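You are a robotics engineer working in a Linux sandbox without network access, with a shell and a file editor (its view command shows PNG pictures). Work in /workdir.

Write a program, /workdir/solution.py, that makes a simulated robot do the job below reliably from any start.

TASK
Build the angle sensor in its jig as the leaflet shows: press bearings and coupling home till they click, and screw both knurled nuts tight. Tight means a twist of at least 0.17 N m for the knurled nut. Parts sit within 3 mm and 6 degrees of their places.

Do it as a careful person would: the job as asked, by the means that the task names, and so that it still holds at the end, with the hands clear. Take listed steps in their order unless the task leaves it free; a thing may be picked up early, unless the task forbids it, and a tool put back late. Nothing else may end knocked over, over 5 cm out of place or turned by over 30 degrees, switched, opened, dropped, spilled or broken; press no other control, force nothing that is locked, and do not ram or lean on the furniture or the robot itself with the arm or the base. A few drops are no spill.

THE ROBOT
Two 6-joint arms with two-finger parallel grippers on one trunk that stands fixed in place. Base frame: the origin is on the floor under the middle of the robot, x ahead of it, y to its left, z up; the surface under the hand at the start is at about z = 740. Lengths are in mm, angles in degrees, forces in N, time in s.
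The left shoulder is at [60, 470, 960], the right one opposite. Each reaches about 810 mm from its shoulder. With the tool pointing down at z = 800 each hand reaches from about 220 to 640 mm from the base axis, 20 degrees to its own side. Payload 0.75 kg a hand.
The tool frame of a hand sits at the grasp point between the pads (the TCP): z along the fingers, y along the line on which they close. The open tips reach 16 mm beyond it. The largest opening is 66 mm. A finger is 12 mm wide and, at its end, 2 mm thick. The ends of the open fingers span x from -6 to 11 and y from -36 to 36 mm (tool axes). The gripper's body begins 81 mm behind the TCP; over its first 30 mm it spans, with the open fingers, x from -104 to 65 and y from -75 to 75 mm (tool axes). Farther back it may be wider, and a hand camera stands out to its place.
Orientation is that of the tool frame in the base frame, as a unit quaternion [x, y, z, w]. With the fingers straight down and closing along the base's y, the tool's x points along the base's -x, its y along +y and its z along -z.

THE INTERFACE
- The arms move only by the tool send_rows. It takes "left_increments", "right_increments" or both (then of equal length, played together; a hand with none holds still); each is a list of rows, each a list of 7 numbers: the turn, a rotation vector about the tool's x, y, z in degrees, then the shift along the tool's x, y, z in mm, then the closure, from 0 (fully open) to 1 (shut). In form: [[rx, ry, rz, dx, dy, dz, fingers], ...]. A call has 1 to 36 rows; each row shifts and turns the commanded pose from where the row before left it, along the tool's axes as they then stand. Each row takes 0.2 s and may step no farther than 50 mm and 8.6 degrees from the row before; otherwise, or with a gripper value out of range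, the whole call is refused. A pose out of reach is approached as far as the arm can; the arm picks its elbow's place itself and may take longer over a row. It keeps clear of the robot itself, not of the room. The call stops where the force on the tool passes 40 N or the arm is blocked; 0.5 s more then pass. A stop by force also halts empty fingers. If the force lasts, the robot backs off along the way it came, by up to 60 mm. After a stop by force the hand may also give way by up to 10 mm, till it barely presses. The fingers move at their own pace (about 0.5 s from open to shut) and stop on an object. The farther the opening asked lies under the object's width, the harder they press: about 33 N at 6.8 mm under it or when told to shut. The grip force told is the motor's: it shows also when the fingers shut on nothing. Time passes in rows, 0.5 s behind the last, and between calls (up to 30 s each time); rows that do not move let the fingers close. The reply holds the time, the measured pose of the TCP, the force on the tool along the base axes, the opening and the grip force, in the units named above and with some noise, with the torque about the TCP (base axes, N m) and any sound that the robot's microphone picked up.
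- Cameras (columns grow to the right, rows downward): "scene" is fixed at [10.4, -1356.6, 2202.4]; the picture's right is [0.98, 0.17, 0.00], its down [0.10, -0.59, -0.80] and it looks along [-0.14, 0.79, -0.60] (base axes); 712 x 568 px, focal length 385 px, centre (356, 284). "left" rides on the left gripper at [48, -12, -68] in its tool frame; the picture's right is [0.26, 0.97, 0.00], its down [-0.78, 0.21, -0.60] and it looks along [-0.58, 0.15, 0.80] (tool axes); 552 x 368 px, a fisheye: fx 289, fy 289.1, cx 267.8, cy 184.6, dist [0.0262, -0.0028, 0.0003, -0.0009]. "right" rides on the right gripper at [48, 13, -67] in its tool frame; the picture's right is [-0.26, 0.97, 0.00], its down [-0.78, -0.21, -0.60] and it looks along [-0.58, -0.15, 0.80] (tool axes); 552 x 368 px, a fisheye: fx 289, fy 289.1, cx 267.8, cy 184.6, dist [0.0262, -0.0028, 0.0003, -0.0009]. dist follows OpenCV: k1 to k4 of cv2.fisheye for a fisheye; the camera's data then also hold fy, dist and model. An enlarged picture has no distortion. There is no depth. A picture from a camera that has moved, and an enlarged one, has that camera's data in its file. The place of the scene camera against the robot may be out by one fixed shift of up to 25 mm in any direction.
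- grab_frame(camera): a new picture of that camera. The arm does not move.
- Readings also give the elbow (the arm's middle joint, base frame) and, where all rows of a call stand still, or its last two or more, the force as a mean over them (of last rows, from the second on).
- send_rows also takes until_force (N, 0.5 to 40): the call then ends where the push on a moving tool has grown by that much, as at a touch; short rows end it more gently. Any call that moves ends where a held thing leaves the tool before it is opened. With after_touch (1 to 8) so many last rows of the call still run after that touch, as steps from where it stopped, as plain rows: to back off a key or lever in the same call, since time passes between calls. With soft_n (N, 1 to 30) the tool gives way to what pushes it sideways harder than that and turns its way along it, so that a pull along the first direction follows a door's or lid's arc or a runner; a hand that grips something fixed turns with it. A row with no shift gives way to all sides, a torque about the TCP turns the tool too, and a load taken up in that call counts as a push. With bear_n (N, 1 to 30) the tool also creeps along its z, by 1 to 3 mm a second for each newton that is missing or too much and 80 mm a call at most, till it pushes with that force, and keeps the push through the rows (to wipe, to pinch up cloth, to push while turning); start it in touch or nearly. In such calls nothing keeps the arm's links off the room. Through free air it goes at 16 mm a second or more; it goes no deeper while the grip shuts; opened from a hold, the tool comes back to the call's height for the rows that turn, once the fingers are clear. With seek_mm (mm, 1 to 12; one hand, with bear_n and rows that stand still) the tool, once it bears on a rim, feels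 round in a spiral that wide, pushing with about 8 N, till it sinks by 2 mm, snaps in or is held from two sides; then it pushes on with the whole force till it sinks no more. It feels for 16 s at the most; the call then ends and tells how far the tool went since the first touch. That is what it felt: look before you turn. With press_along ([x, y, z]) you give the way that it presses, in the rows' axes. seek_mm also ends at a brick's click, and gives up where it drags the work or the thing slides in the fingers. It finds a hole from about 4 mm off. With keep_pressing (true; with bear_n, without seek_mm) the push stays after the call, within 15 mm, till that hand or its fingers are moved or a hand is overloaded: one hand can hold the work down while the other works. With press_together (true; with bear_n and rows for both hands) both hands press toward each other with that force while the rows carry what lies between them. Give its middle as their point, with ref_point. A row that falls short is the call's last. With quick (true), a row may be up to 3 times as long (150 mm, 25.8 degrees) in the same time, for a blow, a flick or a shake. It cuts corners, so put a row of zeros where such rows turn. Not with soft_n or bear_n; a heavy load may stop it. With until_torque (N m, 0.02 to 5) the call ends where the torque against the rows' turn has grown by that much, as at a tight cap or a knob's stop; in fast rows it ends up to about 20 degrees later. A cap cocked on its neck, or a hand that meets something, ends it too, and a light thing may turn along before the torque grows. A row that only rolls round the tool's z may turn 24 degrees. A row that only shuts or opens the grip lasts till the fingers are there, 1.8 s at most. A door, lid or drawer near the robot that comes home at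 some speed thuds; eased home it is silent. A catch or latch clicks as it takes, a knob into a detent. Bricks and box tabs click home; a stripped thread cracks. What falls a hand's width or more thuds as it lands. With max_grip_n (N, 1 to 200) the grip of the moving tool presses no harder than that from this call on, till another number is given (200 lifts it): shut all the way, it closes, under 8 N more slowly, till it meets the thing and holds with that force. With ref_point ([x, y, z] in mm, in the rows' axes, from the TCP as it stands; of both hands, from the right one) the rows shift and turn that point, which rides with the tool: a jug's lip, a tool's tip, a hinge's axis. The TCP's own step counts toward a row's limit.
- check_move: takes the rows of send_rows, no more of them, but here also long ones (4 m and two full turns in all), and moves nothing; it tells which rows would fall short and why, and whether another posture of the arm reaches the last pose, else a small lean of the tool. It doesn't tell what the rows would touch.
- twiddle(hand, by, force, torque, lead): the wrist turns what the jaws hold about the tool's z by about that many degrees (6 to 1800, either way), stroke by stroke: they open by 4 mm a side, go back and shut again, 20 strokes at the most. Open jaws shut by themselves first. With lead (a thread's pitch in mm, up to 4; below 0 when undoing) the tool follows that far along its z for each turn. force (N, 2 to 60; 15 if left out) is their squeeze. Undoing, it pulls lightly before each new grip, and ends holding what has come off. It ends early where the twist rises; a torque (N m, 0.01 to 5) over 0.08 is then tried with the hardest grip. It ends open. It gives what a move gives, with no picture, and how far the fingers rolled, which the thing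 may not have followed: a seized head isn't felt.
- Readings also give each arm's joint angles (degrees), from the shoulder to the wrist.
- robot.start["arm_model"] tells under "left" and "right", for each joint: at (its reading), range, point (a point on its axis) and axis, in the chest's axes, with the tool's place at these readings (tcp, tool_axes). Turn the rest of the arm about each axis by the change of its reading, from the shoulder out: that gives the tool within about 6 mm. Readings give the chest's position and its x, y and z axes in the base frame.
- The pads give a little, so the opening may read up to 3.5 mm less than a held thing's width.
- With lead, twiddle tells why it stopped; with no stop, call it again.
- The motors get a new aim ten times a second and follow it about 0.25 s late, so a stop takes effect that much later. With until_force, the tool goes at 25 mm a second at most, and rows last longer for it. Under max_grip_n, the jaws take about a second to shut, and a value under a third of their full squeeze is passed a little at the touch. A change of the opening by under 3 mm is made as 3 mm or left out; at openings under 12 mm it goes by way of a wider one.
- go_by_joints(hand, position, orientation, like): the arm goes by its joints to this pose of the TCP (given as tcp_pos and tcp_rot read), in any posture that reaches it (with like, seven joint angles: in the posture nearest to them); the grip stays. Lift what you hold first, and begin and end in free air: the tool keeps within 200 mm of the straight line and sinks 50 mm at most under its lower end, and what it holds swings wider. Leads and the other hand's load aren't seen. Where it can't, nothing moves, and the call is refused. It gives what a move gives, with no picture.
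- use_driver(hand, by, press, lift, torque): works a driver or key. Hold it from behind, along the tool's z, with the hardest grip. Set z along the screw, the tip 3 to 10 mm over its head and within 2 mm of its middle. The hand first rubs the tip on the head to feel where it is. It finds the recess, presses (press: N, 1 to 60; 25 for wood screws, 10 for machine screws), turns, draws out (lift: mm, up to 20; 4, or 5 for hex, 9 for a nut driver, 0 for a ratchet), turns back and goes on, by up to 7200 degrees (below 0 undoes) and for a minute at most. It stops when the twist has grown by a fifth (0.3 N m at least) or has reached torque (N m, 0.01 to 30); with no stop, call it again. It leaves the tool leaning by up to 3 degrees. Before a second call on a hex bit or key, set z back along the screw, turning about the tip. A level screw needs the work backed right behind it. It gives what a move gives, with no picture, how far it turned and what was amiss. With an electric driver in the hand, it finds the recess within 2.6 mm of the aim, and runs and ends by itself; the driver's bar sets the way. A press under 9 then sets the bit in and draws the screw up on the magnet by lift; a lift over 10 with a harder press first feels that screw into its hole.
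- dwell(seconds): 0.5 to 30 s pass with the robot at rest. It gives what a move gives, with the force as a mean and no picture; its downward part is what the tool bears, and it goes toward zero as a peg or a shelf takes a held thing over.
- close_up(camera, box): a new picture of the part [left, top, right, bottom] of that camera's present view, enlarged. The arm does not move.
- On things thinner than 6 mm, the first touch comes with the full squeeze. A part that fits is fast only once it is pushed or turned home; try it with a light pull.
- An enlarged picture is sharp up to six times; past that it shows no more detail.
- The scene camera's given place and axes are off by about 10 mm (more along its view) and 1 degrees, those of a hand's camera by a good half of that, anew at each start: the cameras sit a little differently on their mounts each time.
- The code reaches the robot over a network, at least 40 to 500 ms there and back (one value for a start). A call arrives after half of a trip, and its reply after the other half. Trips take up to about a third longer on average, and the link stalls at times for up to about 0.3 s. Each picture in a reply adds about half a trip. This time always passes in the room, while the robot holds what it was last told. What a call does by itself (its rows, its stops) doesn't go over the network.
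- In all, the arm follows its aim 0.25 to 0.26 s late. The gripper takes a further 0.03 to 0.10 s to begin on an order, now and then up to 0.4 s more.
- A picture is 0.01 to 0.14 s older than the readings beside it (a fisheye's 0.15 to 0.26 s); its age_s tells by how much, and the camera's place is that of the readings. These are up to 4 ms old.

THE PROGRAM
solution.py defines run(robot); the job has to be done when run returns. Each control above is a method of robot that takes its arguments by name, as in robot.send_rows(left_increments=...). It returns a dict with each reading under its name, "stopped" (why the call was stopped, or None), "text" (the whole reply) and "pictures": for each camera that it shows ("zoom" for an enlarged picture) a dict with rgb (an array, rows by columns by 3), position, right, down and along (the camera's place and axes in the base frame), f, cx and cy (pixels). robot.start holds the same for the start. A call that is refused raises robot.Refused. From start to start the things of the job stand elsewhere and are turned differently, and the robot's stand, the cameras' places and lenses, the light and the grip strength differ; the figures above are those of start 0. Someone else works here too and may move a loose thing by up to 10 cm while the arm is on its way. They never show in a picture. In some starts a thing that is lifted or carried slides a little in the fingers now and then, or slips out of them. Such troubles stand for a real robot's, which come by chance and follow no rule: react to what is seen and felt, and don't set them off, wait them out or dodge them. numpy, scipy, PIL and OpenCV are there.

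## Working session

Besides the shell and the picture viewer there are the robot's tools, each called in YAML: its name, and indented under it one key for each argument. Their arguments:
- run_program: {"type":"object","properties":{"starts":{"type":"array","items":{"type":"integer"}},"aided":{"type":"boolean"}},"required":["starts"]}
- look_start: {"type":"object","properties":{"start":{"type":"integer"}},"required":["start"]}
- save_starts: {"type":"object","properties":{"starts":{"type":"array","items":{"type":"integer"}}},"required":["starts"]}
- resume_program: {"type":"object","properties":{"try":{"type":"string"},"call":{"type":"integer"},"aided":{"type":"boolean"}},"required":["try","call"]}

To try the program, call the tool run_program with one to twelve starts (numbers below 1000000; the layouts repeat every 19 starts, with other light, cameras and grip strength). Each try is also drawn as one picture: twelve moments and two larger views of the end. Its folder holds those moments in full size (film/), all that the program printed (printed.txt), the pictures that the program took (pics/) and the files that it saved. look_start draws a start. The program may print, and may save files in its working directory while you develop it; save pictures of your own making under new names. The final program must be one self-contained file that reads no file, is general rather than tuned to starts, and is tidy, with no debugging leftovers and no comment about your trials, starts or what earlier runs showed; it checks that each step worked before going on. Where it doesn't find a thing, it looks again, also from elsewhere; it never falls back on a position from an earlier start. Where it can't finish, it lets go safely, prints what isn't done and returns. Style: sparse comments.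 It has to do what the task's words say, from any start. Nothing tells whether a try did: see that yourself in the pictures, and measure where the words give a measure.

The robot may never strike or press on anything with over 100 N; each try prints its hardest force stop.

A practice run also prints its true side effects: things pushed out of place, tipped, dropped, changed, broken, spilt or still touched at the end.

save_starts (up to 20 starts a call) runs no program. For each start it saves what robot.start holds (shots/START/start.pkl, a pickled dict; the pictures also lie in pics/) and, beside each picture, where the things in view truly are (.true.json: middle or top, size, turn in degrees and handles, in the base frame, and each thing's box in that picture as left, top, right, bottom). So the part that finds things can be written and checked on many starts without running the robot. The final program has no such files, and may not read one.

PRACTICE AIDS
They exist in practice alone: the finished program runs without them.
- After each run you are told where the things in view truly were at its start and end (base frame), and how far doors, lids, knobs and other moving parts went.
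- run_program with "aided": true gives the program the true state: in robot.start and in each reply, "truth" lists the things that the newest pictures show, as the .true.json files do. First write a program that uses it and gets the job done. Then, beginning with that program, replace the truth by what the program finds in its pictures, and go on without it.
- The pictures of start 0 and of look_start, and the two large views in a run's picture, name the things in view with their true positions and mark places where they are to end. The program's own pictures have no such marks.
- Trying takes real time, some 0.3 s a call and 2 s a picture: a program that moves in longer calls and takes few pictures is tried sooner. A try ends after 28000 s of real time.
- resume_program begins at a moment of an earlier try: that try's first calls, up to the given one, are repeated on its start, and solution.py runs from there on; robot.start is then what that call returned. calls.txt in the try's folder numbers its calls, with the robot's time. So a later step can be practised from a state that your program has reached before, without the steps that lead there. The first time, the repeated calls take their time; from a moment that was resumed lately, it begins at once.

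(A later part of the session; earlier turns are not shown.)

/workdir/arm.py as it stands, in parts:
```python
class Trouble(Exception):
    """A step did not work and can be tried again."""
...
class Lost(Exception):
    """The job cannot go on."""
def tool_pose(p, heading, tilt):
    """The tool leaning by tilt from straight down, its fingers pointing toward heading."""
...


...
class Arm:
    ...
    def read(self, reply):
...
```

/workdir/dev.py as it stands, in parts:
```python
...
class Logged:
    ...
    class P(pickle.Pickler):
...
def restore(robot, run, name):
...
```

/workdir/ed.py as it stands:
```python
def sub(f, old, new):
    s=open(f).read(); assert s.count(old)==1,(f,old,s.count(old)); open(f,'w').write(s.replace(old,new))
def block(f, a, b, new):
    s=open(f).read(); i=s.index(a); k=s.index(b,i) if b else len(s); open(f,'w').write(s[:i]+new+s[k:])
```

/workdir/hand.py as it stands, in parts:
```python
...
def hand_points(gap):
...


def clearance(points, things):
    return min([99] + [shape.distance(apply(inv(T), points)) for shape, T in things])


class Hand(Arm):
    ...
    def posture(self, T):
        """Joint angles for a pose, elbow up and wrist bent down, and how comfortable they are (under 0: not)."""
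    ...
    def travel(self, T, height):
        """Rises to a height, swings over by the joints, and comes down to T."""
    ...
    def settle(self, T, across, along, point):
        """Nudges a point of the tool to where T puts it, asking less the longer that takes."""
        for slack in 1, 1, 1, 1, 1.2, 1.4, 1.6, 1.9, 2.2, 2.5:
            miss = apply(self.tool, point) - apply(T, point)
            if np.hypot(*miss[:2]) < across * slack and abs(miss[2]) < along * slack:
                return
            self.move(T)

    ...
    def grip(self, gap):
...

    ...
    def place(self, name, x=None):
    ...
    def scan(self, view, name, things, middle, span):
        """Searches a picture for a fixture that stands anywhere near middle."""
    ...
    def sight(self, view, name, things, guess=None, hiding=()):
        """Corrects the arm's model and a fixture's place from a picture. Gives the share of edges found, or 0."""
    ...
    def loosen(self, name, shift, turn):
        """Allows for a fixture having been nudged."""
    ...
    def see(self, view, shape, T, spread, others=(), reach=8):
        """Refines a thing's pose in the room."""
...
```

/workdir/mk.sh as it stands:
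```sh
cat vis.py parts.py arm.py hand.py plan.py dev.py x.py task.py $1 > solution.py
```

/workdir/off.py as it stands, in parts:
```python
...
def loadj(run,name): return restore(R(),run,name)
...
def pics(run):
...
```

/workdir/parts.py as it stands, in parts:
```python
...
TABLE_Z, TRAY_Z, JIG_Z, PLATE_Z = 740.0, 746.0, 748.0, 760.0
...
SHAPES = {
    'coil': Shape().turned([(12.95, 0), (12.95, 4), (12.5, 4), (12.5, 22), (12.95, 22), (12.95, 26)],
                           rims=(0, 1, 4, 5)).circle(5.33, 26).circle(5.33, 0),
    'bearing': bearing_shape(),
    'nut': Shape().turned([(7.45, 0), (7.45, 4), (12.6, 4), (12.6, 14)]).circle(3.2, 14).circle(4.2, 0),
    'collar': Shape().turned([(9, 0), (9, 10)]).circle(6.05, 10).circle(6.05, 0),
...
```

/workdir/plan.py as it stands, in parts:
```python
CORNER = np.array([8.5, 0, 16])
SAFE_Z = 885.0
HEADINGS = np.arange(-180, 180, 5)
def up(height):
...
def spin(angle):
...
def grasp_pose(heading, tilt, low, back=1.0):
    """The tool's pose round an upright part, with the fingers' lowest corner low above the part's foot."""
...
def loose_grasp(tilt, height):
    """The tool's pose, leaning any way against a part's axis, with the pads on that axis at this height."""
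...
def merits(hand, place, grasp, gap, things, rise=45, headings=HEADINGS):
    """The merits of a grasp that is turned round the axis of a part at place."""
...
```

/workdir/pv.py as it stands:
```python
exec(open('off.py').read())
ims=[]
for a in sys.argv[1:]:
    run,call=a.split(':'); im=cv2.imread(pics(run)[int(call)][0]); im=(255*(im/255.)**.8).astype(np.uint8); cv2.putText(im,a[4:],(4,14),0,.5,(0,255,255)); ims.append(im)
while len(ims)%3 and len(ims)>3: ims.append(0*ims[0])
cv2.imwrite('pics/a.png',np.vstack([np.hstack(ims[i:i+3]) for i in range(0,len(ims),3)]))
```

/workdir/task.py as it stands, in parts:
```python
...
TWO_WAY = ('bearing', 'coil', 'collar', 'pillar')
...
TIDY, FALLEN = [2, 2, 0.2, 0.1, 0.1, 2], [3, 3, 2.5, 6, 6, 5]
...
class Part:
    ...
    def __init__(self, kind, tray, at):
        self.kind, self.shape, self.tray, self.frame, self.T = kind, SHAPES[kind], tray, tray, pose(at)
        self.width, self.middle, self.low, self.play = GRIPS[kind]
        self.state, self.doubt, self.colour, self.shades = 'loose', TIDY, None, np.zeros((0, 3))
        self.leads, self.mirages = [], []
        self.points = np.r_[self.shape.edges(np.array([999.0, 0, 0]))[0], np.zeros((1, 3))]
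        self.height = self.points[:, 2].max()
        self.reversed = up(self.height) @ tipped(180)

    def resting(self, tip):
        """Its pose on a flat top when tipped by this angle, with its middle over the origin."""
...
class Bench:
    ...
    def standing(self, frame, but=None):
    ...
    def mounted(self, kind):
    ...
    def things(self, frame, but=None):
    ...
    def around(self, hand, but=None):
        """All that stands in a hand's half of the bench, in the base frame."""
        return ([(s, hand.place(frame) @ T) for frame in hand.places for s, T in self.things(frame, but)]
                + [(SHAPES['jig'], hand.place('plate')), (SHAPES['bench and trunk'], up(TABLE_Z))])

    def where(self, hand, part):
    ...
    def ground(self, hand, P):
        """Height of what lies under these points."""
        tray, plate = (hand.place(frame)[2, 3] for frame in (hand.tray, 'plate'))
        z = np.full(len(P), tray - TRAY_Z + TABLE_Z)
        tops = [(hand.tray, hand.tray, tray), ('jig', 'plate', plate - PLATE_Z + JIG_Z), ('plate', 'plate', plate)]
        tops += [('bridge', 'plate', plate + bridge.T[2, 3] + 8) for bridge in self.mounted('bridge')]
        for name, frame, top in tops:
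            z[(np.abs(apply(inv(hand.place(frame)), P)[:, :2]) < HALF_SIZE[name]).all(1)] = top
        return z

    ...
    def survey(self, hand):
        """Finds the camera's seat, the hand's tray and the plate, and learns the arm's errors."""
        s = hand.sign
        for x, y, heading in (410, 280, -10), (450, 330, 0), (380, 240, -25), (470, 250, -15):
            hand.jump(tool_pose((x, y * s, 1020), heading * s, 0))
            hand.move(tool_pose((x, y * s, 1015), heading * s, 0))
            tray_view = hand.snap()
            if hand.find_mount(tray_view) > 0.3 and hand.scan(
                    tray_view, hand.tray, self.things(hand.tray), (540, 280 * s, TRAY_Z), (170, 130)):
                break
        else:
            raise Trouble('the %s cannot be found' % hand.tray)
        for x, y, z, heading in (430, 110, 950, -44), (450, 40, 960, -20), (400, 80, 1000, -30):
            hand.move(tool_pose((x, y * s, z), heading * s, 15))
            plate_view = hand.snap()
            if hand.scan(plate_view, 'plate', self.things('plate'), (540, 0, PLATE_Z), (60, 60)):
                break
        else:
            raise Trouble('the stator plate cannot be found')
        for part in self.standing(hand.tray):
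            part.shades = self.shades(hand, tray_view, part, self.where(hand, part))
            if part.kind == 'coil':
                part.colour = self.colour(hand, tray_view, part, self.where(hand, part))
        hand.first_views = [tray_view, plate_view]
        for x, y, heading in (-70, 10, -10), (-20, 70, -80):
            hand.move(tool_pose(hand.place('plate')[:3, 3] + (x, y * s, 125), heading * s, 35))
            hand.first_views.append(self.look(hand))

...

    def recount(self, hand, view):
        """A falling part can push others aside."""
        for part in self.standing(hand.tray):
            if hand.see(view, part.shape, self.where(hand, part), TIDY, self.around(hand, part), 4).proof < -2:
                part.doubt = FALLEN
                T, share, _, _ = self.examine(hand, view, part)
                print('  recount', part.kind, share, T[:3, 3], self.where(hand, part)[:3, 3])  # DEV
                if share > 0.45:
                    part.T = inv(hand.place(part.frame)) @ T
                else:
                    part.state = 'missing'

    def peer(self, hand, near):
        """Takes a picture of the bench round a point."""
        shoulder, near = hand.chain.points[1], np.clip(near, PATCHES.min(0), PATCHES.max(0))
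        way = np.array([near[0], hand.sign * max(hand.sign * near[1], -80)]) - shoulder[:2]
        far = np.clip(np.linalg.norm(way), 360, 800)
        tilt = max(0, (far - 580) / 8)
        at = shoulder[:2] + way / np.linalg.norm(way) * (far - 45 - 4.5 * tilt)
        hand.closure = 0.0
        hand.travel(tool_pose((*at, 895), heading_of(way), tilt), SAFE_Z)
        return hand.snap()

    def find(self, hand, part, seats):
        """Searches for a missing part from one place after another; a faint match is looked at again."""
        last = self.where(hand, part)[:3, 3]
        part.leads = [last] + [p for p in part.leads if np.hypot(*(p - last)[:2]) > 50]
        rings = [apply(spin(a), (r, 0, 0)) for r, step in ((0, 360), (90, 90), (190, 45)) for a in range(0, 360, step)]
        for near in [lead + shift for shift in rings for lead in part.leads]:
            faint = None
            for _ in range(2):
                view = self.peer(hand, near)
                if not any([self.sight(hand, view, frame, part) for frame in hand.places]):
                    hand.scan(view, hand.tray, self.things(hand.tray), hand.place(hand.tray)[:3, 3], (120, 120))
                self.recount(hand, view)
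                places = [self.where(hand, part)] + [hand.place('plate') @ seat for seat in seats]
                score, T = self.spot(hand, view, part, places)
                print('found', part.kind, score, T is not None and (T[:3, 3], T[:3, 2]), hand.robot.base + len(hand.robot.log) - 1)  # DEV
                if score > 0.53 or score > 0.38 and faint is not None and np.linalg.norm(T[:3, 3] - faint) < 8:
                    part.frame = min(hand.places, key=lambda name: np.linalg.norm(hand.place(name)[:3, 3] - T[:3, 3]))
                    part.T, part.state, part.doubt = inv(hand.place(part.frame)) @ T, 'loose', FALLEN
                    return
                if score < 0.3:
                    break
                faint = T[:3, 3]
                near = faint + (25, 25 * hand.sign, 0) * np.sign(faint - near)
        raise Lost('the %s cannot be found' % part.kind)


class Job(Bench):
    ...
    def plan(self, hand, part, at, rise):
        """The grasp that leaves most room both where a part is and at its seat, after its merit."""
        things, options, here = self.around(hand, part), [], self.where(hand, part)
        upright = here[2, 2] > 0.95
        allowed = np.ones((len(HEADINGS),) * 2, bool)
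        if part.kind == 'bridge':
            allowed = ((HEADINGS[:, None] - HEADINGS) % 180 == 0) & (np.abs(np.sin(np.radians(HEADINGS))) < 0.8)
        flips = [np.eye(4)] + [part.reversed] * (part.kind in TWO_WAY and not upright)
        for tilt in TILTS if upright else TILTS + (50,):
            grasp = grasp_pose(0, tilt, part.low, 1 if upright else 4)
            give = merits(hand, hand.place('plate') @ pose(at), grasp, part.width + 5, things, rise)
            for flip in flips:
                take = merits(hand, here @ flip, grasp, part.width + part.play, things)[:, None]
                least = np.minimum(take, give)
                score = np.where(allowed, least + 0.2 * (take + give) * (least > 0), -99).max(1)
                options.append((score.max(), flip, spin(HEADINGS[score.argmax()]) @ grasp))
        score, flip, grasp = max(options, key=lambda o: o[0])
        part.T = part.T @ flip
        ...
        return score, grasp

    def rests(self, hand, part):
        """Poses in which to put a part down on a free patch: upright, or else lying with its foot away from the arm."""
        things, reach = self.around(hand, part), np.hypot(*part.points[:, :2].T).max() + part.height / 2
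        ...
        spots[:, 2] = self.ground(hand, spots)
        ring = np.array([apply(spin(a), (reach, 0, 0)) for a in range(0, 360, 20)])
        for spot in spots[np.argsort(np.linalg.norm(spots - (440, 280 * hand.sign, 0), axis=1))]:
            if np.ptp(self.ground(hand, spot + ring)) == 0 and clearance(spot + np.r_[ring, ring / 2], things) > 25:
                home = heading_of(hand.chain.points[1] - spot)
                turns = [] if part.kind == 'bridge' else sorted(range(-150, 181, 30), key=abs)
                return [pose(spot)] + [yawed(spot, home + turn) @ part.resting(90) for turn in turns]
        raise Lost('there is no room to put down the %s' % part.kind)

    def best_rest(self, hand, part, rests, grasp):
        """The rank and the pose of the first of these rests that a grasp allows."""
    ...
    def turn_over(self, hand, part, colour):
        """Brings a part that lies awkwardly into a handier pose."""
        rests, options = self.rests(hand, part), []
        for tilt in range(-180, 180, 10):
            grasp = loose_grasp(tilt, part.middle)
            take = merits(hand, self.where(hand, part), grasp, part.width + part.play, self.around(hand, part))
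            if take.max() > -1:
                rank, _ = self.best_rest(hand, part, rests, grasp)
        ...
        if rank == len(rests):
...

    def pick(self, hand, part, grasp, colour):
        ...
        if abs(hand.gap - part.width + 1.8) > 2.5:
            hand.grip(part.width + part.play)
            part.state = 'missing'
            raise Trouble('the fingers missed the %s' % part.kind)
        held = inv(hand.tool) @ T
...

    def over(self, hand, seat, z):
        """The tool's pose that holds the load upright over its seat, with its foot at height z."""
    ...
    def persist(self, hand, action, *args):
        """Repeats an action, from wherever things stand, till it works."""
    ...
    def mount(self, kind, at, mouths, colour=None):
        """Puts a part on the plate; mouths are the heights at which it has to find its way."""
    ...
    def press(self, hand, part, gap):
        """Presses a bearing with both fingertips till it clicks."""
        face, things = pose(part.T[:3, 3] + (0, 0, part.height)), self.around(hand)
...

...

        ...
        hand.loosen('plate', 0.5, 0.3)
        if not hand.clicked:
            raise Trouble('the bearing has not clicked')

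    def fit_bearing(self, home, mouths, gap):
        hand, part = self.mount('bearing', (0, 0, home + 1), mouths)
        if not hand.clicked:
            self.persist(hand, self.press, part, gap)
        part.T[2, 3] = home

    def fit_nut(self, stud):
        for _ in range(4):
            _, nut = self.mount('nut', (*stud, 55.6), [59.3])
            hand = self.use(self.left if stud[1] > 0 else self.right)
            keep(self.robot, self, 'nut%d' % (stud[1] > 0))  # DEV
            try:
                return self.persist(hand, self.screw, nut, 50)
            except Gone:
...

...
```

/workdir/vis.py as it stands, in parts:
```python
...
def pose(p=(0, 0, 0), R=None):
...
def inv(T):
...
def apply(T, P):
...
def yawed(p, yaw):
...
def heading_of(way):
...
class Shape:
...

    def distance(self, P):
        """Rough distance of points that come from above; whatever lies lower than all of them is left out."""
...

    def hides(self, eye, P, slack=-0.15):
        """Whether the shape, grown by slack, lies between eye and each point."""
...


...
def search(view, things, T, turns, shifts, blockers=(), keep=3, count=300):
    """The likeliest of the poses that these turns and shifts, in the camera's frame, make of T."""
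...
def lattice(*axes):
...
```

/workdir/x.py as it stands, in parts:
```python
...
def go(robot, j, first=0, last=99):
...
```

```bash
cd /workdir && python3 - <<'E'
from ed import *
sub('task.py',"""                + [(SHAPES['jig'], hand.place('plate')), (SHAPES['bench and trunk'], up(TABLE_Z))])
""","""                + [(SHAPES['jig'], hand.place('plate')), (SHAPES['bench and trunk'], up(self.level(hand)))])

    def level(self, hand):
        return hand.place(hand.tray)[2, 3] - TRAY_Z + TABLE_Z
""")
sub('task.py',"z = np.full(len(P), tray - TRAY_Z + TABLE_Z)","z = np.full(len(P), self.level(hand))")
sub('task.py',"""        ring = np.array([apply(spin(a), (reach, 0, 0)) for a in range(0, 360, 20)])
""","""        disc = np.array([apply(spin(a), (r, 0, 5)) for a in range(0, 360, 20) for r in (reach, reach / 2)])
""")
sub('task.py',"if np.ptp(self.ground(hand, spot + ring)) == 0 and clearance(spot + np.r_[ring, ring / 2], things) > 25:","if np.ptp(self.ground(hand, spot + disc)) == 0 and clearance(spot + disc, things) > 25:")
sub('task.py','''"""Poses in which to put a part down on a free patch: upright, or else lying with its foot away from the arm."""''','''"""Poses in which to put a part down on a free patch, the handiest first."""''')
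sub('task.py',"""                turns = [] if part.kind == 'bridge' else sorted(range(-150, 181, 30), key=abs)
                return [pose(spot)] + [yawed(spot, home + turn) @ part.resting(90) for turn in turns]
""","""                turns = [] if part.kind == 'bridge' else sorted(range(-150, 181, 30), key=abs)
                lying = [yawed(spot, home + turn) @ part.resting(90) for turn in turns]
                return [pose(spot)] + lying + [pose(spot) @ part.reversed] * (part.kind == 'bearing')
""")
sub('task.py',"""        for tilt in range(-180, 180, 10):
            grasp = loose_grasp(tilt, part.middle)
            take = merits(hand, self.where(hand, part), grasp, part.width + part.play, self.around(hand, part))
""","""        grasps = [loose_grasp(tilt, part.middle) for tilt in range(-180, 180, 10)]
        if part.kind == 'bearing':
            grasps += [part.reversed @ grasp_pose(0, tilt, low) for low in (2.7, 4.7) for tilt in (35, 50, 60)]
        for grasp in grasps:
            take = merits(hand, self.where(hand, part), grasp, part.width + part.play, self.around(hand))
""")
sub('task.py',"        self.leads, self.mirages = [], []\n","        self.leads, self.mirages, self.either_way = [], [], kind in TWO_WAY\n")
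sub('task.py',"[part.reversed] * (part.kind in TWO_WAY and not upright)","[part.reversed] * (part.either_way and not upright)")
sub('task.py',"""                    part.T, part.state, part.doubt = inv(hand.place(part.frame)) @ T, 'loose', FALLEN
""","""                    part.T, part.state, part.doubt = inv(hand.place(part.frame)) @ T, 'loose', FALLEN
                    part.either_way = part.kind in TWO_WAY
""")
sub('task.py',"""        if not hand.clicked:
            raise Trouble('the bearing has not clicked')
""","""        return hand.clicked
""")
sub('task.py','''"""Presses a bearing with both fingertips till it clicks."""''','''"""Presses a bearing with both fingertips. Gives whether it has clicked."""''')
block('task.py',"    def fit_bearing(","    def fit_nut(","""    def fit_bearing(self, home, mouths, gap):
        \"\"\"A bearing's faces look alike, but one that has fallen over does not click: it is turned over.\"\"\"
        for _ in range(4):
            hand, part = self.mount('bearing', (0, 0, home + 1), mouths)
            tries = 3 if part.leads or not part.either_way else 8
            if hand.clicked or any(self.persist(hand, self.press, part, gap) for _ in range(tries)):
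                part.T[2, 3] = home
                return
            print('Once more, since the bearing has not clicked')
            part.T, part.state, part.doubt, part.either_way = up(home) @ part.reversed, 'loose', FALLEN, False
        raise Lost('a bearing does not click')

""")
sub('task.py',"            tries = 3 if part.leads or not part.either_way else 8\n","")
sub('task.py',"for _ in range(tries)):","for _ in range(3)):")
# pushed tray
sub('task.py',"""                if not any([self.sight(hand, view, frame, part) for frame in hand.places]):
                    hand.scan(view, hand.tray, self.things(hand.tray), hand.place(hand.tray)[:3, 3], (120, 120))
                self.recount(hand, view)
""","""                self.recount(hand, view, part)
""")
block('task.py',"    def recount(self, hand, view):","        for part in self.standing(hand.tray):\n            if hand.see(","""    def recount(self, hand, view, missing):
        \"\"\"Where a part is missing, the tray and other parts may have been pushed aside as well.\"\"\"
        tray, plate = (self.sight(hand, view, frame, missing) for frame in (hand.tray, 'plate'))
        if not tray:
            hand.loosen(hand.tray, 6, 2)
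            tray = self.sight(hand, view, hand.tray, missing)
        if not tray and not plate:
            hand.scan(view, hand.tray, self.things(hand.tray), hand.place(hand.tray)[:3, 3], (120, 120))
""")
sub('hand.py',"""        for slack in 1, 1, 1, 1, 1.2, 1.4, 1.6, 1.9, 2.2, 2.5:
            miss = apply(self.tool, point) - apply(T, point)
            if np.hypot(*miss[:2]) < across * slack and abs(miss[2]) < along * slack:
                return
""","""        bias = self.bias.copy()
        for slack in 1, 1, 1, 1, 1.2, 1.4, 1.6, 1.9, 2.2, 2.5:
            miss = apply(self.tool, point) - apply(T, point)
            if np.hypot(*miss[:2]) < across * slack and abs(miss[2]) < along * slack:
                return
            if slack > 1 and np.linalg.norm(miss) > 7:
                self.bias, self.shunned = bias, self.shunned + [T]
                raise Trouble('something is in the way')
""")
sub('task.py',"""            hand.grip(part.width + part.play)
            part.state = 'missing'
""","""            hand.grip(part.width + part.play)
            part.state, part.mirages = 'missing', part.mirages + [T[:3, 3]]
""")
E
grep -h '  down \|  hover' runs/046_*/out.txt | grep down | python3 -c "
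import sys,re,numpy as np
a=np.array([[float(x) for x in re.search(r'miss \[(.*?)\]',l)[1].split()[:3]] for l in sys.stdin]); print(np.sort(np.linalg.norm(a,axis=1))[-8:])"
cat > q9.py <<'E'
exec(open('off.py').read())
j=loadj('048_start3','t99'); h=j.left
for p in j.parts: p.either_way=p.kind in TWO_WAY
part=j.mounted('bearing')[0]
part.T, part.state, part.doubt, part.either_way = up(0) @ part.reversed, 'loose', FALLEN, False
j.pick=lambda hand,part,grasp,c: print('pick',(j.where(h,part)@grasp)[:3,2], apply(j.where(h,part)@grasp,CORNER)) or globals().update(G=grasp)
def pd(hand,part):
    k,goal=j.best_rest(h,part,j.rests(h,part),G); print('rest',k,goal[:3,2],goal[:3,3]); part.frame=h.tray; part.T=inv(h.place(h.tray))@goal
j.put_down=pd
for i in range(4):
    s,g=j.plan(h,part,(0,0,1),23)
    if s>-0.5: break
    j.turn_over(h,part,None)
E
time python3 q9.py
```

```text
[1.38802017 1.39262342 1.47451687 1.47651617 1.48388005 1.51439757
 1.52803796 1.54006493]
plan bearing -13.08 [541.59   1.03 769.05] [ 0.54 -0.54  0.64]
turn over 1 [[-0.43  0.25 -0.87]
 [ 0.75 -0.43 -0.5 ]]
pick [ 0.75 -0.43 -0.5 ] [540.74   1.55 764.75]
rest 1 [-0.89  0.45  0.  ] [435.77 282.84 756.67]
plan bearing -2.36 [435.77 282.84 756.67] [ 0.48 -0.63 -0.61]
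turn over 1 [[-0.78  0.39  0.5 ]
 [-0.45  0.22 -0.87]]
pick [-0.45  0.22 -0.87] [426.53 287.44 756.57]
rest 1 [-0.89  0.45  0.  ] [435.77 282.84 756.67]
plan bearing -2.36 [435.77 282.84 756.67] [ 0.48 -0.63 -0.61]
turn over 1 [[-0.78  0.39  0.5 ]
 [-0.45  0.22 -0.87]]
pick [-0.45  0.22 -0.87] [426.53 287.44 756.57]
rest 1 [-0.89  0.45  0.  ] [435.77 282.84 756.67]
plan bearing -2.36 [435.77 282.84 756.67] [ 0.48 -0.63 -0.61]
turn over 1 [[-0.78  0.39  0.5 ]
 [-0.45  0.22 -0.87]]
pick [-0.45  0.22 -0.87] [426.53 287.44 756.57]
rest 1 [-0.89  0.45  0.  ] [435.77 282.84 756.67]
real	0m40.736s
user	0m40.749s
sys	0m0.120s
```

```bash
cd /workdir && cat >> q9.py <<'E'
for tilt in (30,35,40,45,50,55,60):
    grasp=grasp_pose(0,tilt,part.low,4); th=j.around(h,part)
    give=merits(h,h.place('plate')@pose((0,0,1)),grasp,35,th,23); take=merits(h,j.where(h,part),grasp,44,th)
    T=j.where(h,part)@spin(HEADINGS[take.argmax()])@grasp
    print(tilt,give.max(),take.max(),h.posture(T)[1],clearance(apply(T,hand_points(44)),th),T[:3,2])
print(h.place(h.tray)[:3,3], h.place('plate')[:3,3])
E
sed -i 's/for i in range(4):/for i in range(1):/' q9.py; python3 q9.py
```

```text
plan bearing -13.08 [541.59   1.03 769.05] [ 0.54 -0.54  0.64]
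turn over 1 [[-0.43  0.25 -0.87]
 [ 0.75 -0.43 -0.5 ]]
pick [ 0.75 -0.43 -0.5 ] [540.74   1.55 764.75]
rest 1 [-0.89  0.45  0.  ] [435.77 282.84 756.67]
30 -1.1697124188366037 -4.076021817875435 -4.076021817875435 -79.49607770603177 [0.98 0.03 0.17]
35 -2.0659323873811823 -4.690172208396772 -4.690172208396772 -82.26287349478685 [0.97 0.12 0.2 ]
40 -2.003486207857947 -5.363663507924132 -5.363663507924132 -84.83622412500767 [0.96 0.2  0.22]
45 -2.3595639246731546 -1.2235831521308 1.6866296671571064 -1.2235831521308 [ 0.45 -0.68 -0.58]
50 -2.35993901799373 6.847899910001678 7.413166516669463 26.956991156611508 [ 0.4  -0.63 -0.66]
55 -2.359909610543128 9.130889813813596 17.30889813813596 27.289148945623907 [ 0.3  -0.68 -0.67]
60 -2.5205036606989353 9.437525296710591 20.375252967105908 27.289148945623907 [ 0.23 -0.67 -0.71]
[602.08 300.17 747.67] [541.63   1.08 760.05]
```

```bash
cd /workdir && python3 - <<'E'
from ed import *
sub('task.py',"""            grasps += [part.reversed @ grasp_pose(0, tilt, low) for low in (2.7, 4.7) for tilt in (35, 50, 60)]
""","""            shallow = [grasp_pose(0, tilt, low) for low, tilt in lattice((2.7, 4.7), (35, 50, 60))]
            grasps += shallow + [part.reversed @ grasp for grasp in shallow]
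""")
E
sed -i 's/for i in range(1):/for i in range(4):/; /^for tilt in (30/,$d' q9.py; python3 q9.py
cat > e_8.py <<'E'
@logged
def run(robot):
    j = restore(robot, '048_start3', 't99')
    for p in j.parts: p.either_way = p.kind in TWO_WAY
    h = j.left; h.read(robot.start)
    part = j.mounted('bearing')[0]
    part.T, part.state, part.doubt, part.either_way = up(0) @ part.reversed, 'loose', FALLEN, False
    go(robot, j, 0, 2)
E
sh mk.sh e_8.py
```

```text
plan bearing -13.08 [541.59   1.03 769.05] [ 0.54 -0.54  0.64]
turn over 1 [[-0.43  0.25 -0.87]
 [ 0.75 -0.43 -0.5 ]]
pick [ 0.75 -0.43 -0.5 ] [540.74   1.55 764.75]
rest 1 [-0.89  0.45  0.  ] [435.77 282.84 756.67]
plan bearing -2.36 [435.77 282.84 756.67] [ 0.48 -0.63 -0.61]
turn over 0 [[ 0.81 -0.1   0.58]
 [ 0.43 -0.58 -0.69]]
pick [ 0.43 -0.58 -0.69] [433.54 284.42 757.58]
rest 0 [0. 0. 1.] [431.74 284.84 741.67]
plan bearing 4.15 [431.74 284.84 741.67] [-0.09 -0.49 -0.87]
```

resume_program:
  try: "048_start3"
  call: 99
  aided: true

```text
start 3: the program ran to its end; ended at 845 s after 294 calls; force stops 1, the hardest at 42 N; side effects: none; picture: runs/049_start3/film.png
truly, at the start (base frame, mm): red coil middle [553.0, 330.0, 759.0], turned -123.0 degrees; yellow coil middle [642.0, 353.0, 759.0], turned -123.0 degrees; blue coil middle [590.0, 387.0, 759.0], turned -123.0 degrees; red coil middle [568.0, 239.0, 759.0], turned -123.0 degrees; yellow coil middle [516.0, 273.0, 759.0], turned -123.0 degrees; blue coil middle [605.0, 296.0, 759.0], turned -123.0 degrees; sensor rotor middle [503.0, -208.0, 784.0], turned -90.0 degrees; brass collar middle [433.0, -257.0, 751.0], turned -90.0 degrees; bearing bridge middle [572.0, -278.0, 752.0], turned -90.0 degrees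; white pillar middle [502.0, -308.0, 767.0], turned -90.0 degrees; white pillar middle [502.0, -363.0, 767.0], turned -90.0 degrees; ball bearing middle [681.0, 295.0, 750.0], turned -123.0 degrees; knurled nut middle [432.0, -309.0, 753.0], turned -90.0 degrees; ball bearing middle [637.0, 228.0, 750.0], turned -123.0 degrees; knurled nut middle [432.0, -365.0, 753.0], turned -90.0 degrees; shaft coupling middle [433.0, -199.0, 759.0], turned -90.0 degrees
truly, at the end (base frame, mm): red coil middle [553.0, 330.0, 759.0], turned -123.0 degrees; yellow coil middle [516.0, 273.0, 759.0], turned -123.0 degrees; sensor rotor middle [503.0, -208.0, 784.0], turned -90.0 degrees; brass collar middle [433.0, -257.0, 751.0], turned -90.0 degrees; bearing bridge middle [572.0, -278.0, 752.0], turned -90.0 degrees; white pillar middle [502.0, -308.0, 767.0], turned -90.0 degrees; white pillar middle [502.0, -363.0, 767.0], turned -90.0 degrees; knurled nut middle [432.0, -309.0, 753.0], turned -90.0 degrees; ball bearing middle [540.0, 1.0, 764.0], turned 19.0 degrees; knurled nut middle [432.0, -365.0, 753.0], turned -90.0 degrees; shaft coupling middle [433.0, -199.0, 759.0], turned -90.0 degrees; stator plate middle [540.0, 0.0, 784.0], turned -90.0 degrees; rotor parts holder middle [497.0, -277.0, 748.0], turned -90.0 degrees; coil holder middle [602.0, 298.0, 743.0], turned -123.0 degrees; leaflet middle [887.0, 59.0, 873.0], turned -93.0 degrees
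EXC Traceback (most recent call last):
  File "solution.py", line 897, in run
    try: main(R)
         ~~~~^^^
  File "solution.py", line 1717, in run
    go(robot, j, 0, 2)
    ~~^^^^^^^^^^^^^^^^
  File "solution.py", line 928, in go
    action(*args); keep(robot, j, 's%d' % (i + 1))
    ~~~~~~^^^^^^^
  File "solution.py", line 1584, in fit_bearing
    raise Lost('a bearing does not click')
<run_path>.Lost: a bearing does not click

calls 294 real 472 cpu 77
```

```bash
cd /workdir && grep -n 'Once more\|LOST\|== MOUNT\|found\|TROUBLE\|turn over\|INSPECT\|^plan\|shut\|^press\|hear' runs/049_start3/out.txt | cut -c1-260 | head -80
```

```text
1:== MOUNT bearing None 217.9 99
2:plan bearing -13.08 [541.59   1.03 769.05] [ 0.54 -0.54  0.64]
3:turn over 1 [[-0.43  0.25 -0.87]
7:Once more, since the bearing is not where it was
8:TROUBLE [('bearing', 'missing')] 230.3 [534.3    3.69 828.06] 44.1 []
17:found bearing 0.5681427372250414 (array([540.13,   3.07, 759.67]), array([ 0.06, -0.05,  1.  ])) 106
18:press 4.030038045150968 30 -30
37:press 4.097194356923982 30 -30
56:press 4.079730249243312 30 -30
75:Once more, since the bearing has not clicked
76:== MOUNT bearing None 349.8 159
77:plan bearing -12.31 [540.56   2.47 769.27] [ 0.54 -0.54  0.64]
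78:turn over 1 [[-0.43  0.25 -0.87]
85:  shut t 374.2 miss [ 0.29 -0.3   0.75 -0.14 -0.24 -0.31] F [ 0.92 -0.73  0.07] gap 39.4 32.9  []
86:Once more, since the fingers missed the bearing
87:TROUBLE [('bearing', 'missing')] 377.5 [532.3    8.04 780.47] 44.4 [('bearing bridge', [572.0, -278.0, 752.0], 0, -90.0), ('ball bearing', [540.0, 0.0, 764.0], 180, 16.0)]
89:Once more, since stopped in row 6 (left hand): the arm was blocked (hand on something outside); the commanded pose is now the measured one
90:TROUBLE [('bearing', 'missing')] 388.2 [509.33  38.74 814.5 ] 66.1 []
99:found bearing 0.5365056948281981 (array([540.89,   3.27, 758.92]), array([ 0.05, -0.07,  1.  ])) 180
100:press 4.083148763817079 30 -30
119:press 3.950370668746632 30 -30
136:Once more, since stopped in row 4 (left hand): the force on the tool passed its limit at 42 N (the readings are from after the stop); the commanded pose is now the measured one
137:TROUBLE [] 471.6 [523.88  26.58 812.97] 27.0 []
139:press 2.8231634434871777 30 -65
158:press 4.01114960092562 30 -30
177:Once more, since the bearing has not clicked
178:== MOUNT bearing None 537.2 249
179:plan bearing -12.50 [541.61   3.09 768.74] [ 0.54 -0.54  0.64]
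180:turn over 1 [[-0.43  0.25 -0.87]
187:  shut t 556.9 miss [ 0.32 -0.74  0.53  0.03  0.06  0.03] F [ 1.24 -0.89 -0.73] gap 39.1 32.7  []
188:Once more, since the fingers missed the bearing
189:TROUBLE [('bearing', 'missing')] 560.2 [532.8    6.24 780.32] 44.1 [('bearing bridge', [572.0, -278.0, 752.0], 0, -90.0), ('ball bearing', [540.0, 0.0, 764.0], 180, 17.0)]
191:Once more, since stopped in row 6 (left hand): the arm was blocked (hand on something outside); the commanded pose is now the measured one
192:TROUBLE [('bearing', 'missing')] 571.1 [511.67  36.33 815.39] 66.1 [('bearing bridge', [572.0, -278.0, 752.0], 0, -90.0), ('ball bearing', [541.0, 0.0, 764.0], 180, 18.0)]
201:found bearing 0.5673436936177725 (array([540.33,   2.76, 759.12]), array([ 0.06, -0.05,  1.  ])) 267
202:press 4.0344707443807035 30 -30
221:press 3.9033813525724423 30 -30
240:press 3.996213648510742 30 -30
259:Once more, since the bearing has not clicked
260:== MOUNT bearing None 692.2 322
261:plan bearing -12.34 [540.33   2.4  768.64] [ 0.54 -0.54  0.64]
262:turn over 1 [[-0.43  0.25 -0.87]
269:  shut t 713.5 miss [-0.32 -0.17  0.06 -0.06  0.02  0.06] F [ 2.25 -1.99  0.53] gap 39.4 33.5  []
270:Once more, since the fingers missed the bearing
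271:TROUBLE [('bearing', 'missing')] 717.3 [531.61   7.14 779.76] 44.4 []
273:Once more, since stopped in row 7 (left hand): the arm was blocked (hand on something outside); the commanded pose is now the measured one
274:TROUBLE [('bearing', 'missing')] 728.3 [508.39  37.11 818.92] 66.1 [('bearing bridge', [572.0, -278.0, 752.0], 0, -90.0), ('ball bearing', [540.0, 0.0, 764.0], 180, 19.0)]
283:found bearing 0.5302480849016608 (array([540.14,   2.24, 758.96]), array([ 0.06, -0.05,  1.  ])) 341
284:press 4.040759881915946 30 -30
303:press 3.9518061078615756 30 -30
322:press 3.994126024050528 30 -30
341:Once more, since the bearing has not clicked
```

View /workdir/runs/049_start3/film.png

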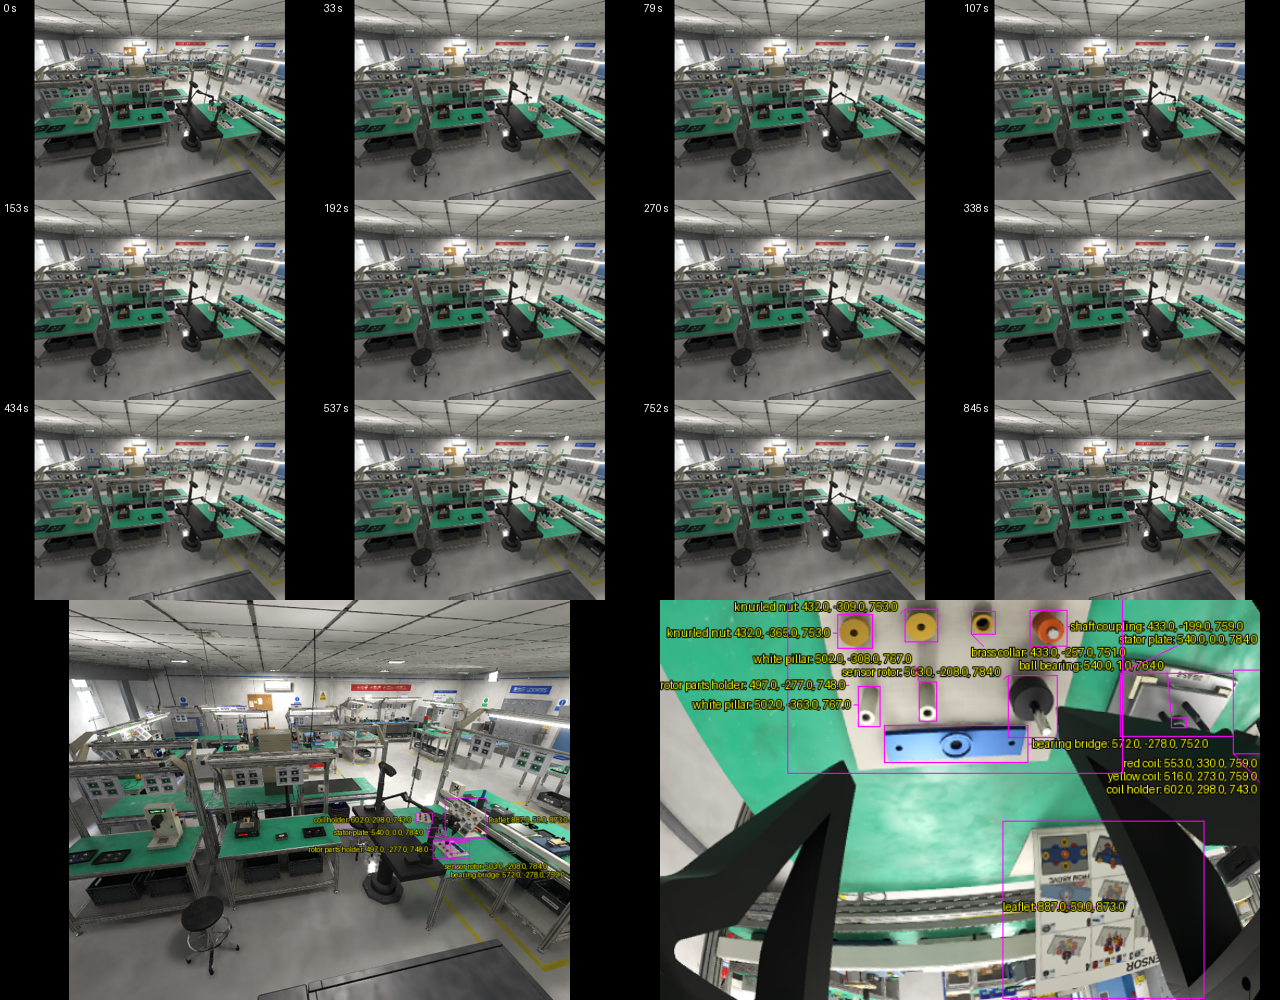

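```bash
cd /workdir && python3 - <<'E'
from ed import *
sub('task.py',"""            take = merits(hand, self.where(hand, part), grasp, part.width + part.play, self.around(hand))
""","""            take = np.minimum(merits(hand, here, grasp, part.width + part.play, self.around(hand)),
                              merits(hand, here, grasp, part.width, self.around(hand, part)))
""")
sub('task.py',"rests, options = self.rests(hand, part), []","rests, options, here = self.rests(hand, part), [], self.where(hand, part)")
sub('task.py',"""        hand.closure = 0.0
        hand.travel(tool_pose((*at, 895), heading_of(way), tilt), SAFE_Z)
""","""        hand.travel(tool_pose((*at, 895), heading_of(way), tilt), SAFE_Z)
        if hand.closure:
            hand.grip(66)
""")
sub('task.py',"""            part.T, part.state, part.doubt, part.either_way = up(home) @ part.reversed, 'loose', FALLEN, False
""","""            part.T, part.state, part.doubt = up(home) @ part.reversed, 'loose', FALLEN
            part.either_way, part.play = False, 6
""")
sub('e_8.py',"    go(robot","    part.play = 6\n    go(robot")
sub('q9.py',"j.pick=","part.play=6\nj.pick=")
E
time python3 q9.py; sh mk.sh e_8.py; sed -n 3,7p runs/049_start3/out.txt | cut -c1-200;  sed -n 78,86p runs/049_start3/out.txt | cut -c1-200
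```

```text
plan bearing -13.08 [541.59   1.03 769.05] [ 0.54 -0.54  0.64]
turn over 14 False
turn over 1 [[-0.43  0.25 -0.87]
 [ 0.75 -0.43 -0.5 ]]
  sight plate share 0.69 odd 4.5 [-1.07  0.66  0.29  0.04 -0.05 -0.14] [0.12 0.07 0.08 0.08 0.11 0.12]
  examine 0.14 [ 1.63  3.73 -1.25  0.43  2.49  0.  ]
Once more, since the bearing is not where it was
turn over 1 [[-0.43  0.25 -0.87]
 [ 0.75 -0.43 -0.5 ]]
  sight plate share 0.66 odd 0.5 [ 0.27 -0.02  0.15  0.06 -0.02 -0.02] [0.11 0.06 0.07 0.08 0.1  0.1 ]
  examine 0.64 [ 1.13  0.31 -0.58 -0.81  0.1   0.02]
  sight plate share 0.65 odd 1.8 [-0.08 -0.25  0.12 -0.09 -0.01 -0.09] [0.09 0.05 0.05 0.06 0.08 0.08]
  examine 0.67 [-1.29 -0.38  0.71  0.8  -0.1  -0.  ]
  down t 372.4 miss [-0.35 -0.57 -0.21 -0.2  -0.05 -0.11] F [ 0.6 -0.7 -3.5] gap 44.1 0.1  []
  shut t 374.2 miss [ 0.29 -0.3   0.75 -0.14 -0.24 -0.31] F [ 0.92 -0.73  0.07] gap 39.4 32.9  []
Once more, since the fingers missed the bearingTraceback (most recent call last):
  File "/workdir/q9.py", line 14, in <module>
    j.turn_over(h,part,None)
    ~~~~~~~~~~~^^^^^^^^^^^^^
  File "<string>", line 1292, in turn_over
Lost: there is no way to take the bearing

real	0m4.692s
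user	0m4.702s
sys	0m0.108s
```

```bash
cd /workdir && cat > q9.py <<'E'
exec(open('off.py').read())
j=loadj('048_start3','t99'); h=j.left
for p in j.parts: p.either_way=p.kind in TWO_WAY
part=j.mounted('bearing')[0]
part.T, part.state, part.doubt, part.either_way = up(0) @ part.reversed, 'loose', FALLEN, False
part.play=6; here=j.where(h,part); rests=j.rests(h,part)
for low,tilt in lattice((3.5,4.7),(20,25,30,35,40,50,60)):
    g=part.reversed@grasp_pose(0,tilt,low)
    a=merits(h,here,g,36,j.around(h)); b=merits(h,here,g,30,j.around(h,part))
    print(low,tilt,a.max(),b.max(),np.minimum(a,b).max(),j.best_rest(h,part,rests,g)[0])
E
python3 q9.py; python3 pv.py 049_start3:3 049_start3:7 049_start3:63 2>&1 | tail -1; head -12 runs/049_start3/calls.txt; sed -n 98,108p runs/049_start3/calls.txt
```

```text
3.5 20.0 -10.260121595841895 -10.260121595841895 -10.260121595841895 13
3.5 25.0 -4.157577020578628 -0.7651473665623314 -4.157577020578628 13
3.5 30.0 -6.2556665135640515 1.1238491528930414 -6.2556665135640515 13
3.5 35.0 -4.85607176029215 -1.702169421998633 -4.85607176029215 13
3.5 40.0 -6.354126794979243 -2.4608565336652393 -6.354126794979243 13
3.5 50.0 -4.095895246120233 -2.1880569145145716 -4.095895246120233 1
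3.5 60.0 -1.8595167786538118 -2.2306278523697642 -3.9928461042508356 1
4.7 20.0 -10.270584794575996 -10.270584794575996 -10.270584794575996 13
4.7 25.0 -4.1616560457234755 -0.7015925663285989 -4.1616560457234755 13
4.7 30.0 -6.251640142828535 1.1360462080172309 -6.251640142828535 13
4.7 35.0 -4.727669059107425 -1.3567871127274862 -4.727669059107425 13
4.7 40.0 -6.2145291700003495 -2.227492403518374 -6.2145291700003495 13
4.7 50.0 -4.270789682527555 -2.1880569145146014 -4.270789682527555 2
4.7 60.0 -1.8595167786538114 -1.8818498120432543 -3.9928461042507664 1
1 1.8 s go_by_joints
2 3.6 s go_by_joints
3 5.5 s go_by_joints
4 7.1 s send_rows
5 8.5 s dwell
6 9.0 s grab_frame
7 15.0 s send_rows
8 16.5 s dwell
9 16.9 s grab_frame
10 25.4 s send_rows
11 26.9 s dwell
12 27.4 s grab_frame
98 216.4 s send_rows
99 217.9 s dwell
100 226.3 s send_rows
101 227.9 s dwell
102 228.4 s grab_frame
103 230.3 s dwell
104 236.4 s send_rows
105 238.0 s dwell
106 238.5 s grab_frame
107 256.0 s send_rows
108 258.5 s send_rows
```

```bash
cd /workdir && python3 - <<'E'
from ed import *
block('vis.py',"    def distance(self, P):","    def hides(","""    def distance(self, P, upright):
        \"\"\"Rough distance of points that come from above; whatever lies lower than all of them is left out.\"\"\"
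        floor, gaps = P[:, 2].min() + 0.5 if upright else -np.inf, [99.0]
        for H in self.hulls:
            H = H[H[:, 2] > -0.5]
            if -H[H[:, 2].argmax(), 3] > floor:
                gaps.append((P @ H[:, :3].T + H[:, 3]).max(1).min())
        for x, y, r0, foot, r1, top in self.cones:
            if top > floor:
                along = P[:, 2] - top if upright else np.maximum(P[:, 2] - top, foot - P[:, 2])
                gaps.append(np.maximum(np.hypot(P[:, 0] - x, P[:, 1] - y) - max(r0, r1), along).min())
        return min(gaps)

""")
sub('hand.py',"shape.distance(apply(inv(T), points))","shape.distance(apply(inv(T), points), T[2, 2] > 0.9)")
E
python3 q9.py; python3 - <<'E'
exec(open('/workdir/off.py').read())
print(list(pics('049_start3').keys())[:12])
E
```

```text
3.5 20.0 -10.260121595841895 -10.260121595841895 -10.260121595841895 13
3.5 25.0 -0.7651473665623314 -0.7651473665623314 -0.7651473665623314 13
3.5 30.0 1.5923960964614814 1.1238491528930414 1.1238491528930414 13
3.5 35.0 -0.974683217314464 -1.702169421998633 -1.702169421998633 13
3.5 40.0 -1.4237471682847684 -2.4608565336652393 -3.5738289743962923 13
3.5 50.0 -1.4175362184903149 -2.1880569145145716 -3.6978653748356596 1
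3.5 60.0 -1.8595167786538118 -2.2306278523697642 -3.9928461042508356 1
4.7 20.0 -10.270584794575996 -10.270584794575996 -10.270584794575996 13
4.7 25.0 -0.7672051027691111 -0.7015925663285989 -0.7672051027691111 13
4.7 30.0 2.2575142388468294 1.1360462080172309 1.1360462080172309 13
4.7 35.0 -0.5021694219987012 -1.3567871127274862 -1.3567871127274862 13
4.7 40.0 -1.4237471682848062 -2.227492403518374 -3.111242484142333 13
4.7 50.0 -1.417536218490532 -2.1880569145146014 -3.6978653748356667 2
4.7 60.0 -1.8595167786538114 -1.8818498120432543 -3.9928461042507664 1
[3, 7, 12, 29, 47, 63, 66, 81, 86, 102, 120, 140]
```

```bash
cd /workdir && python3 - <<'E'
from ed import *
sub('task.py',"lattice((2.7, 4.7), (35, 50, 60))","lattice((2.7, 4.7), (30, 40, 50, 60))")
E
sh mk.sh e_8.py; ls runs/049_start3/pics | head -30
```

```text
128_left.json
128_left.png
132_left.json
132_left.png
139_left.json
139_left.png
158_left.json
158_left.png
178_left.json
178_left.png
196_left.json
196_left.png
199_left.json
199_left.png
215_left.json
215_left.png
221_left.json
221_left.png
238_left.json
238_left.png
257_left.json
257_left.png
279_left.json
279_left.png
293_left.json
293_left.png
296_left.json
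296_left.png
309_left.json
309_left.png
```

resume_program:
  try: "048_start3"
  call: 99
  aided: true

```text
start 3: the program ran to its end; ended at 655 s after 176 calls; force stops 0; side effects: none; picture: runs/050_start3/film.png
truly, at the start (base frame, mm): red coil middle [553.0, 330.0, 759.0], turned -123.0 degrees; yellow coil middle [642.0, 353.0, 759.0], turned -123.0 degrees; blue coil middle [590.0, 387.0, 759.0], turned -123.0 degrees; red coil middle [568.0, 239.0, 759.0], turned -123.0 degrees; yellow coil middle [516.0, 273.0, 759.0], turned -123.0 degrees; blue coil middle [605.0, 296.0, 759.0], turned -123.0 degrees; sensor rotor middle [503.0, -208.0, 784.0], turned -90.0 degrees; brass collar middle [433.0, -257.0, 751.0], turned -90.0 degrees; bearing bridge middle [572.0, -278.0, 752.0], turned -90.0 degrees; white pillar middle [502.0, -308.0, 767.0], turned -90.0 degrees; white pillar middle [502.0, -363.0, 767.0], turned -90.0 degrees; ball bearing middle [681.0, 295.0, 750.0], turned -123.0 degrees; knurled nut middle [432.0, -309.0, 753.0], turned -90.0 degrees; ball bearing middle [637.0, 228.0, 750.0], turned -123.0 degrees; knurled nut middle [432.0, -365.0, 753.0], turned -90.0 degrees; shaft coupling middle [433.0, -199.0, 759.0], turned -90.0 degrees
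truly, at the end (base frame, mm): red coil middle [558.0, -31.0, 773.0], turned 164.0 degrees; red coil middle [568.0, 239.0, 759.0], turned -123.0 degrees; yellow coil middle [516.0, 273.0, 759.0], turned -123.0 degrees; sensor rotor middle [503.0, -208.0, 784.0], turned -90.0 degrees; brass collar middle [433.0, -257.0, 751.0], turned -90.0 degrees; bearing bridge middle [572.0, -278.0, 752.0], turned -90.0 degrees; white pillar middle [502.0, -308.0, 767.0], turned -90.0 degrees; white pillar middle [502.0, -363.0, 767.0], turned -90.0 degrees; knurled nut middle [432.0, -309.0, 753.0], turned -90.0 degrees; ball bearing middle [540.0, 0.0, 765.0], turned -78.0 degrees; knurled nut middle [432.0, -365.0, 753.0], turned -90.0 degrees; shaft coupling middle [433.0, -199.0, 759.0], turned -90.0 degrees; rotor parts holder middle [497.0, -277.0, 748.0], turned -90.0 degrees; coil holder middle [602.0, 298.0, 743.0], turned -123.0 degrees; stator plate middle [540.0, 0.0, 784.0], turned -90.0 degrees
calls 176 real 358 cpu 106
```

```bash
cd /workdir && grep -n 'Once more\|LOST\|== MOUNT\|found\|TROUBLE\|turn over\|INSPECT\|^plan\|shut\|^press\|hear\|examine' runs/050_start3/out.txt | cut -c1-230 | head -60; python3 mont.py 3 552 $(ls runs/050_start3/pics/*_left.png | sort -t/ -k4 -n | sed -n '2,10p')
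```

```text
1:== MOUNT bearing None 217.9 99
2:plan bearing -13.08 [541.59   1.03 769.05] [ 0.54 -0.54  0.64]
3:turn over 13 [[-0.75  0.43 -0.5 ]
6:  examine 0.69 [-0.45 -0.09  0.88  0.58 -0.1  -0.  ]
8:  examine 0.65 [-0.37 -0.24  0.18 -0.06 -1.   -0.  ]
10:  shut t 239.3 miss [-0.47 -0.33  1.41 -0.23 -0.02  0.18] F [-2.2   2.08 -0.44] gap 28.1 33.2  []
14:Once more, since the bearing lay awkwardly
15:TROUBLE [('bearing', 'loose')] 264.2 [432.53 289.8  789.64] 36.0 []
17:plan bearing -7.63 [433.41 286.13 750.21] [0.17 0.62 0.77]
18:turn over 1 [[-0.05  0.64 -0.76]
21:  examine 0.74 [-0.26  0.36  0.5  -0.54 -0.53 -0.  ]
23:  examine 0.74 [-0.19  0.04  0.03  0.38  0.27  0.  ]
25:  shut t 309.5 miss [ 0.19  0.56  0.72  0.02 -0.28 -0.08] F [ 1.23 -0.17 -0.61] gap 28.7 32.7  []
29:Once more, since the bearing lay awkwardly
30:TROUBLE [('bearing', 'loose')] 334.1 [442.85 274.94 789.97] 36.8 [('bearing bridge', [572.0, -278.0, 752.0], 0, -90.0), ('ball bearing', [681.0, 295.0, 750.0], 0, -123.0), ('ball bearing', [432.0, 285.0, 754.0], 90, 63.0)]
32:plan bearing -2.36 [435.3  283.08 755.62] [ 0.83  0.1  -0.54]
33:turn over 1 [[-0.78  0.38  0.5 ]
36:  examine 0.42 [-1.52 -2.42  0.55 -0.67  1.03 -0.  ]
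38:  examine 0.44 [-1.76  3.39  0.2  -1.18  1.19  0.01]
40:  shut t 376.3 miss [-0.37  0.64  0.06  0.03  0.18 -0.02] F [ 1.07 -0.67  0.62] gap 28.1 32.8  []
44:Once more, since the bearing lay awkwardly
45:TROUBLE [('bearing', 'loose')] 395.5 [440.76 283.85 794.92] 36.0 [('bearing bridge', [572.0, -278.0, 752.0], 0, -90.0), ('ball bearing', [681.0, 295.0, 750.0], 0, -123.0), ('ball bearing', [433.0, 285.0, 755.0], 90, 63.0)]
47:plan bearing -2.36 [436.89 284.38 757.42] [ 0.84  0.09 -0.54]
48:turn over 0 [[ 0.85 -0.01  0.53]
51:  examine 0.50 [-2.53 -2.15 -0.59  0.09  1.35 -0.  ]
53:  examine 0.65 [ 3.28 -2.07 -0.01 -1.54 -2.57  0.02]
55:  shut t 455.4 miss [ 1.31 -0.3   1.11 -0.1   0.05  0.4 ] F [-1.17  4.27 11.09] gap 28.1 33.6  []
59:Once more, since the bearing lay awkwardly
60:TROUBLE [('bearing', 'loose')] 482.5 [423.77 293.29 781.8 ] 36.0 [('bearing bridge', [572.0, -278.0, 752.0], 0, -90.0), ('ball bearing', [426.0, 281.0, 744.0], 0, -160.0)]
62:plan bearing 4.39 [428.56 283.38 740.78] [-0.18 -0.47 -0.86]
64:  examine 0.76 [-2.44  0.46  0.07  0.06 -0.61  0.  ]
66:  examine 0.76 [-0.23 -0.54 -0.09 -0.5   0.14 -0.  ]
68:  shut t 505.2 miss [ 1.04 -0.13  0.54  0.25 -0.11 -0.23] F [-1.16 -0.3  -0.11] gap 28.4 33.1  []
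87:INSPECT bearing 0.77 [-0.24 -0.22  0.13  0.07 -0.13 -0.  ] [([540.0, -1.0, 766.0], 0)]
88:press 3.896489555209413 30 -30
95:  push 18 t 578.8 miss [ 1.97 -1.83 -1.   -0.54 -0.24  0.07] F [ 2.32 -1.18 18.61] gap 20.3 0.1  ['heard: snap']
98:== MOUNT coil red 581.3 238
99:plan coil 3.94 [553.07 331.66 748.44] [ 0.51  0.39 -0.76]
100:plan coil 3.82 [568.61 240.96 748.17] [ 0.2  -0.61 -0.77]
102:  examine 0.73 [-0.1  -0.07 -0.01 -0.   -0.   -0.  ]
105:  examine 0.68 [-0.07 -0.12  0.02 -0.    0.    0.01]
108:  shut t 600.8 miss [ 2.51 -3.15  2.27 -0.49 -0.    0.17] F [-2.32  1.83 -0.58] gap 24.4 32.6  []
121:INSPECT coil 0.77 [ 0.26  0.7  -0.35 -0.1   0.05 -0.  ] [([558.0, -31.0, 773.0], 0)]
```

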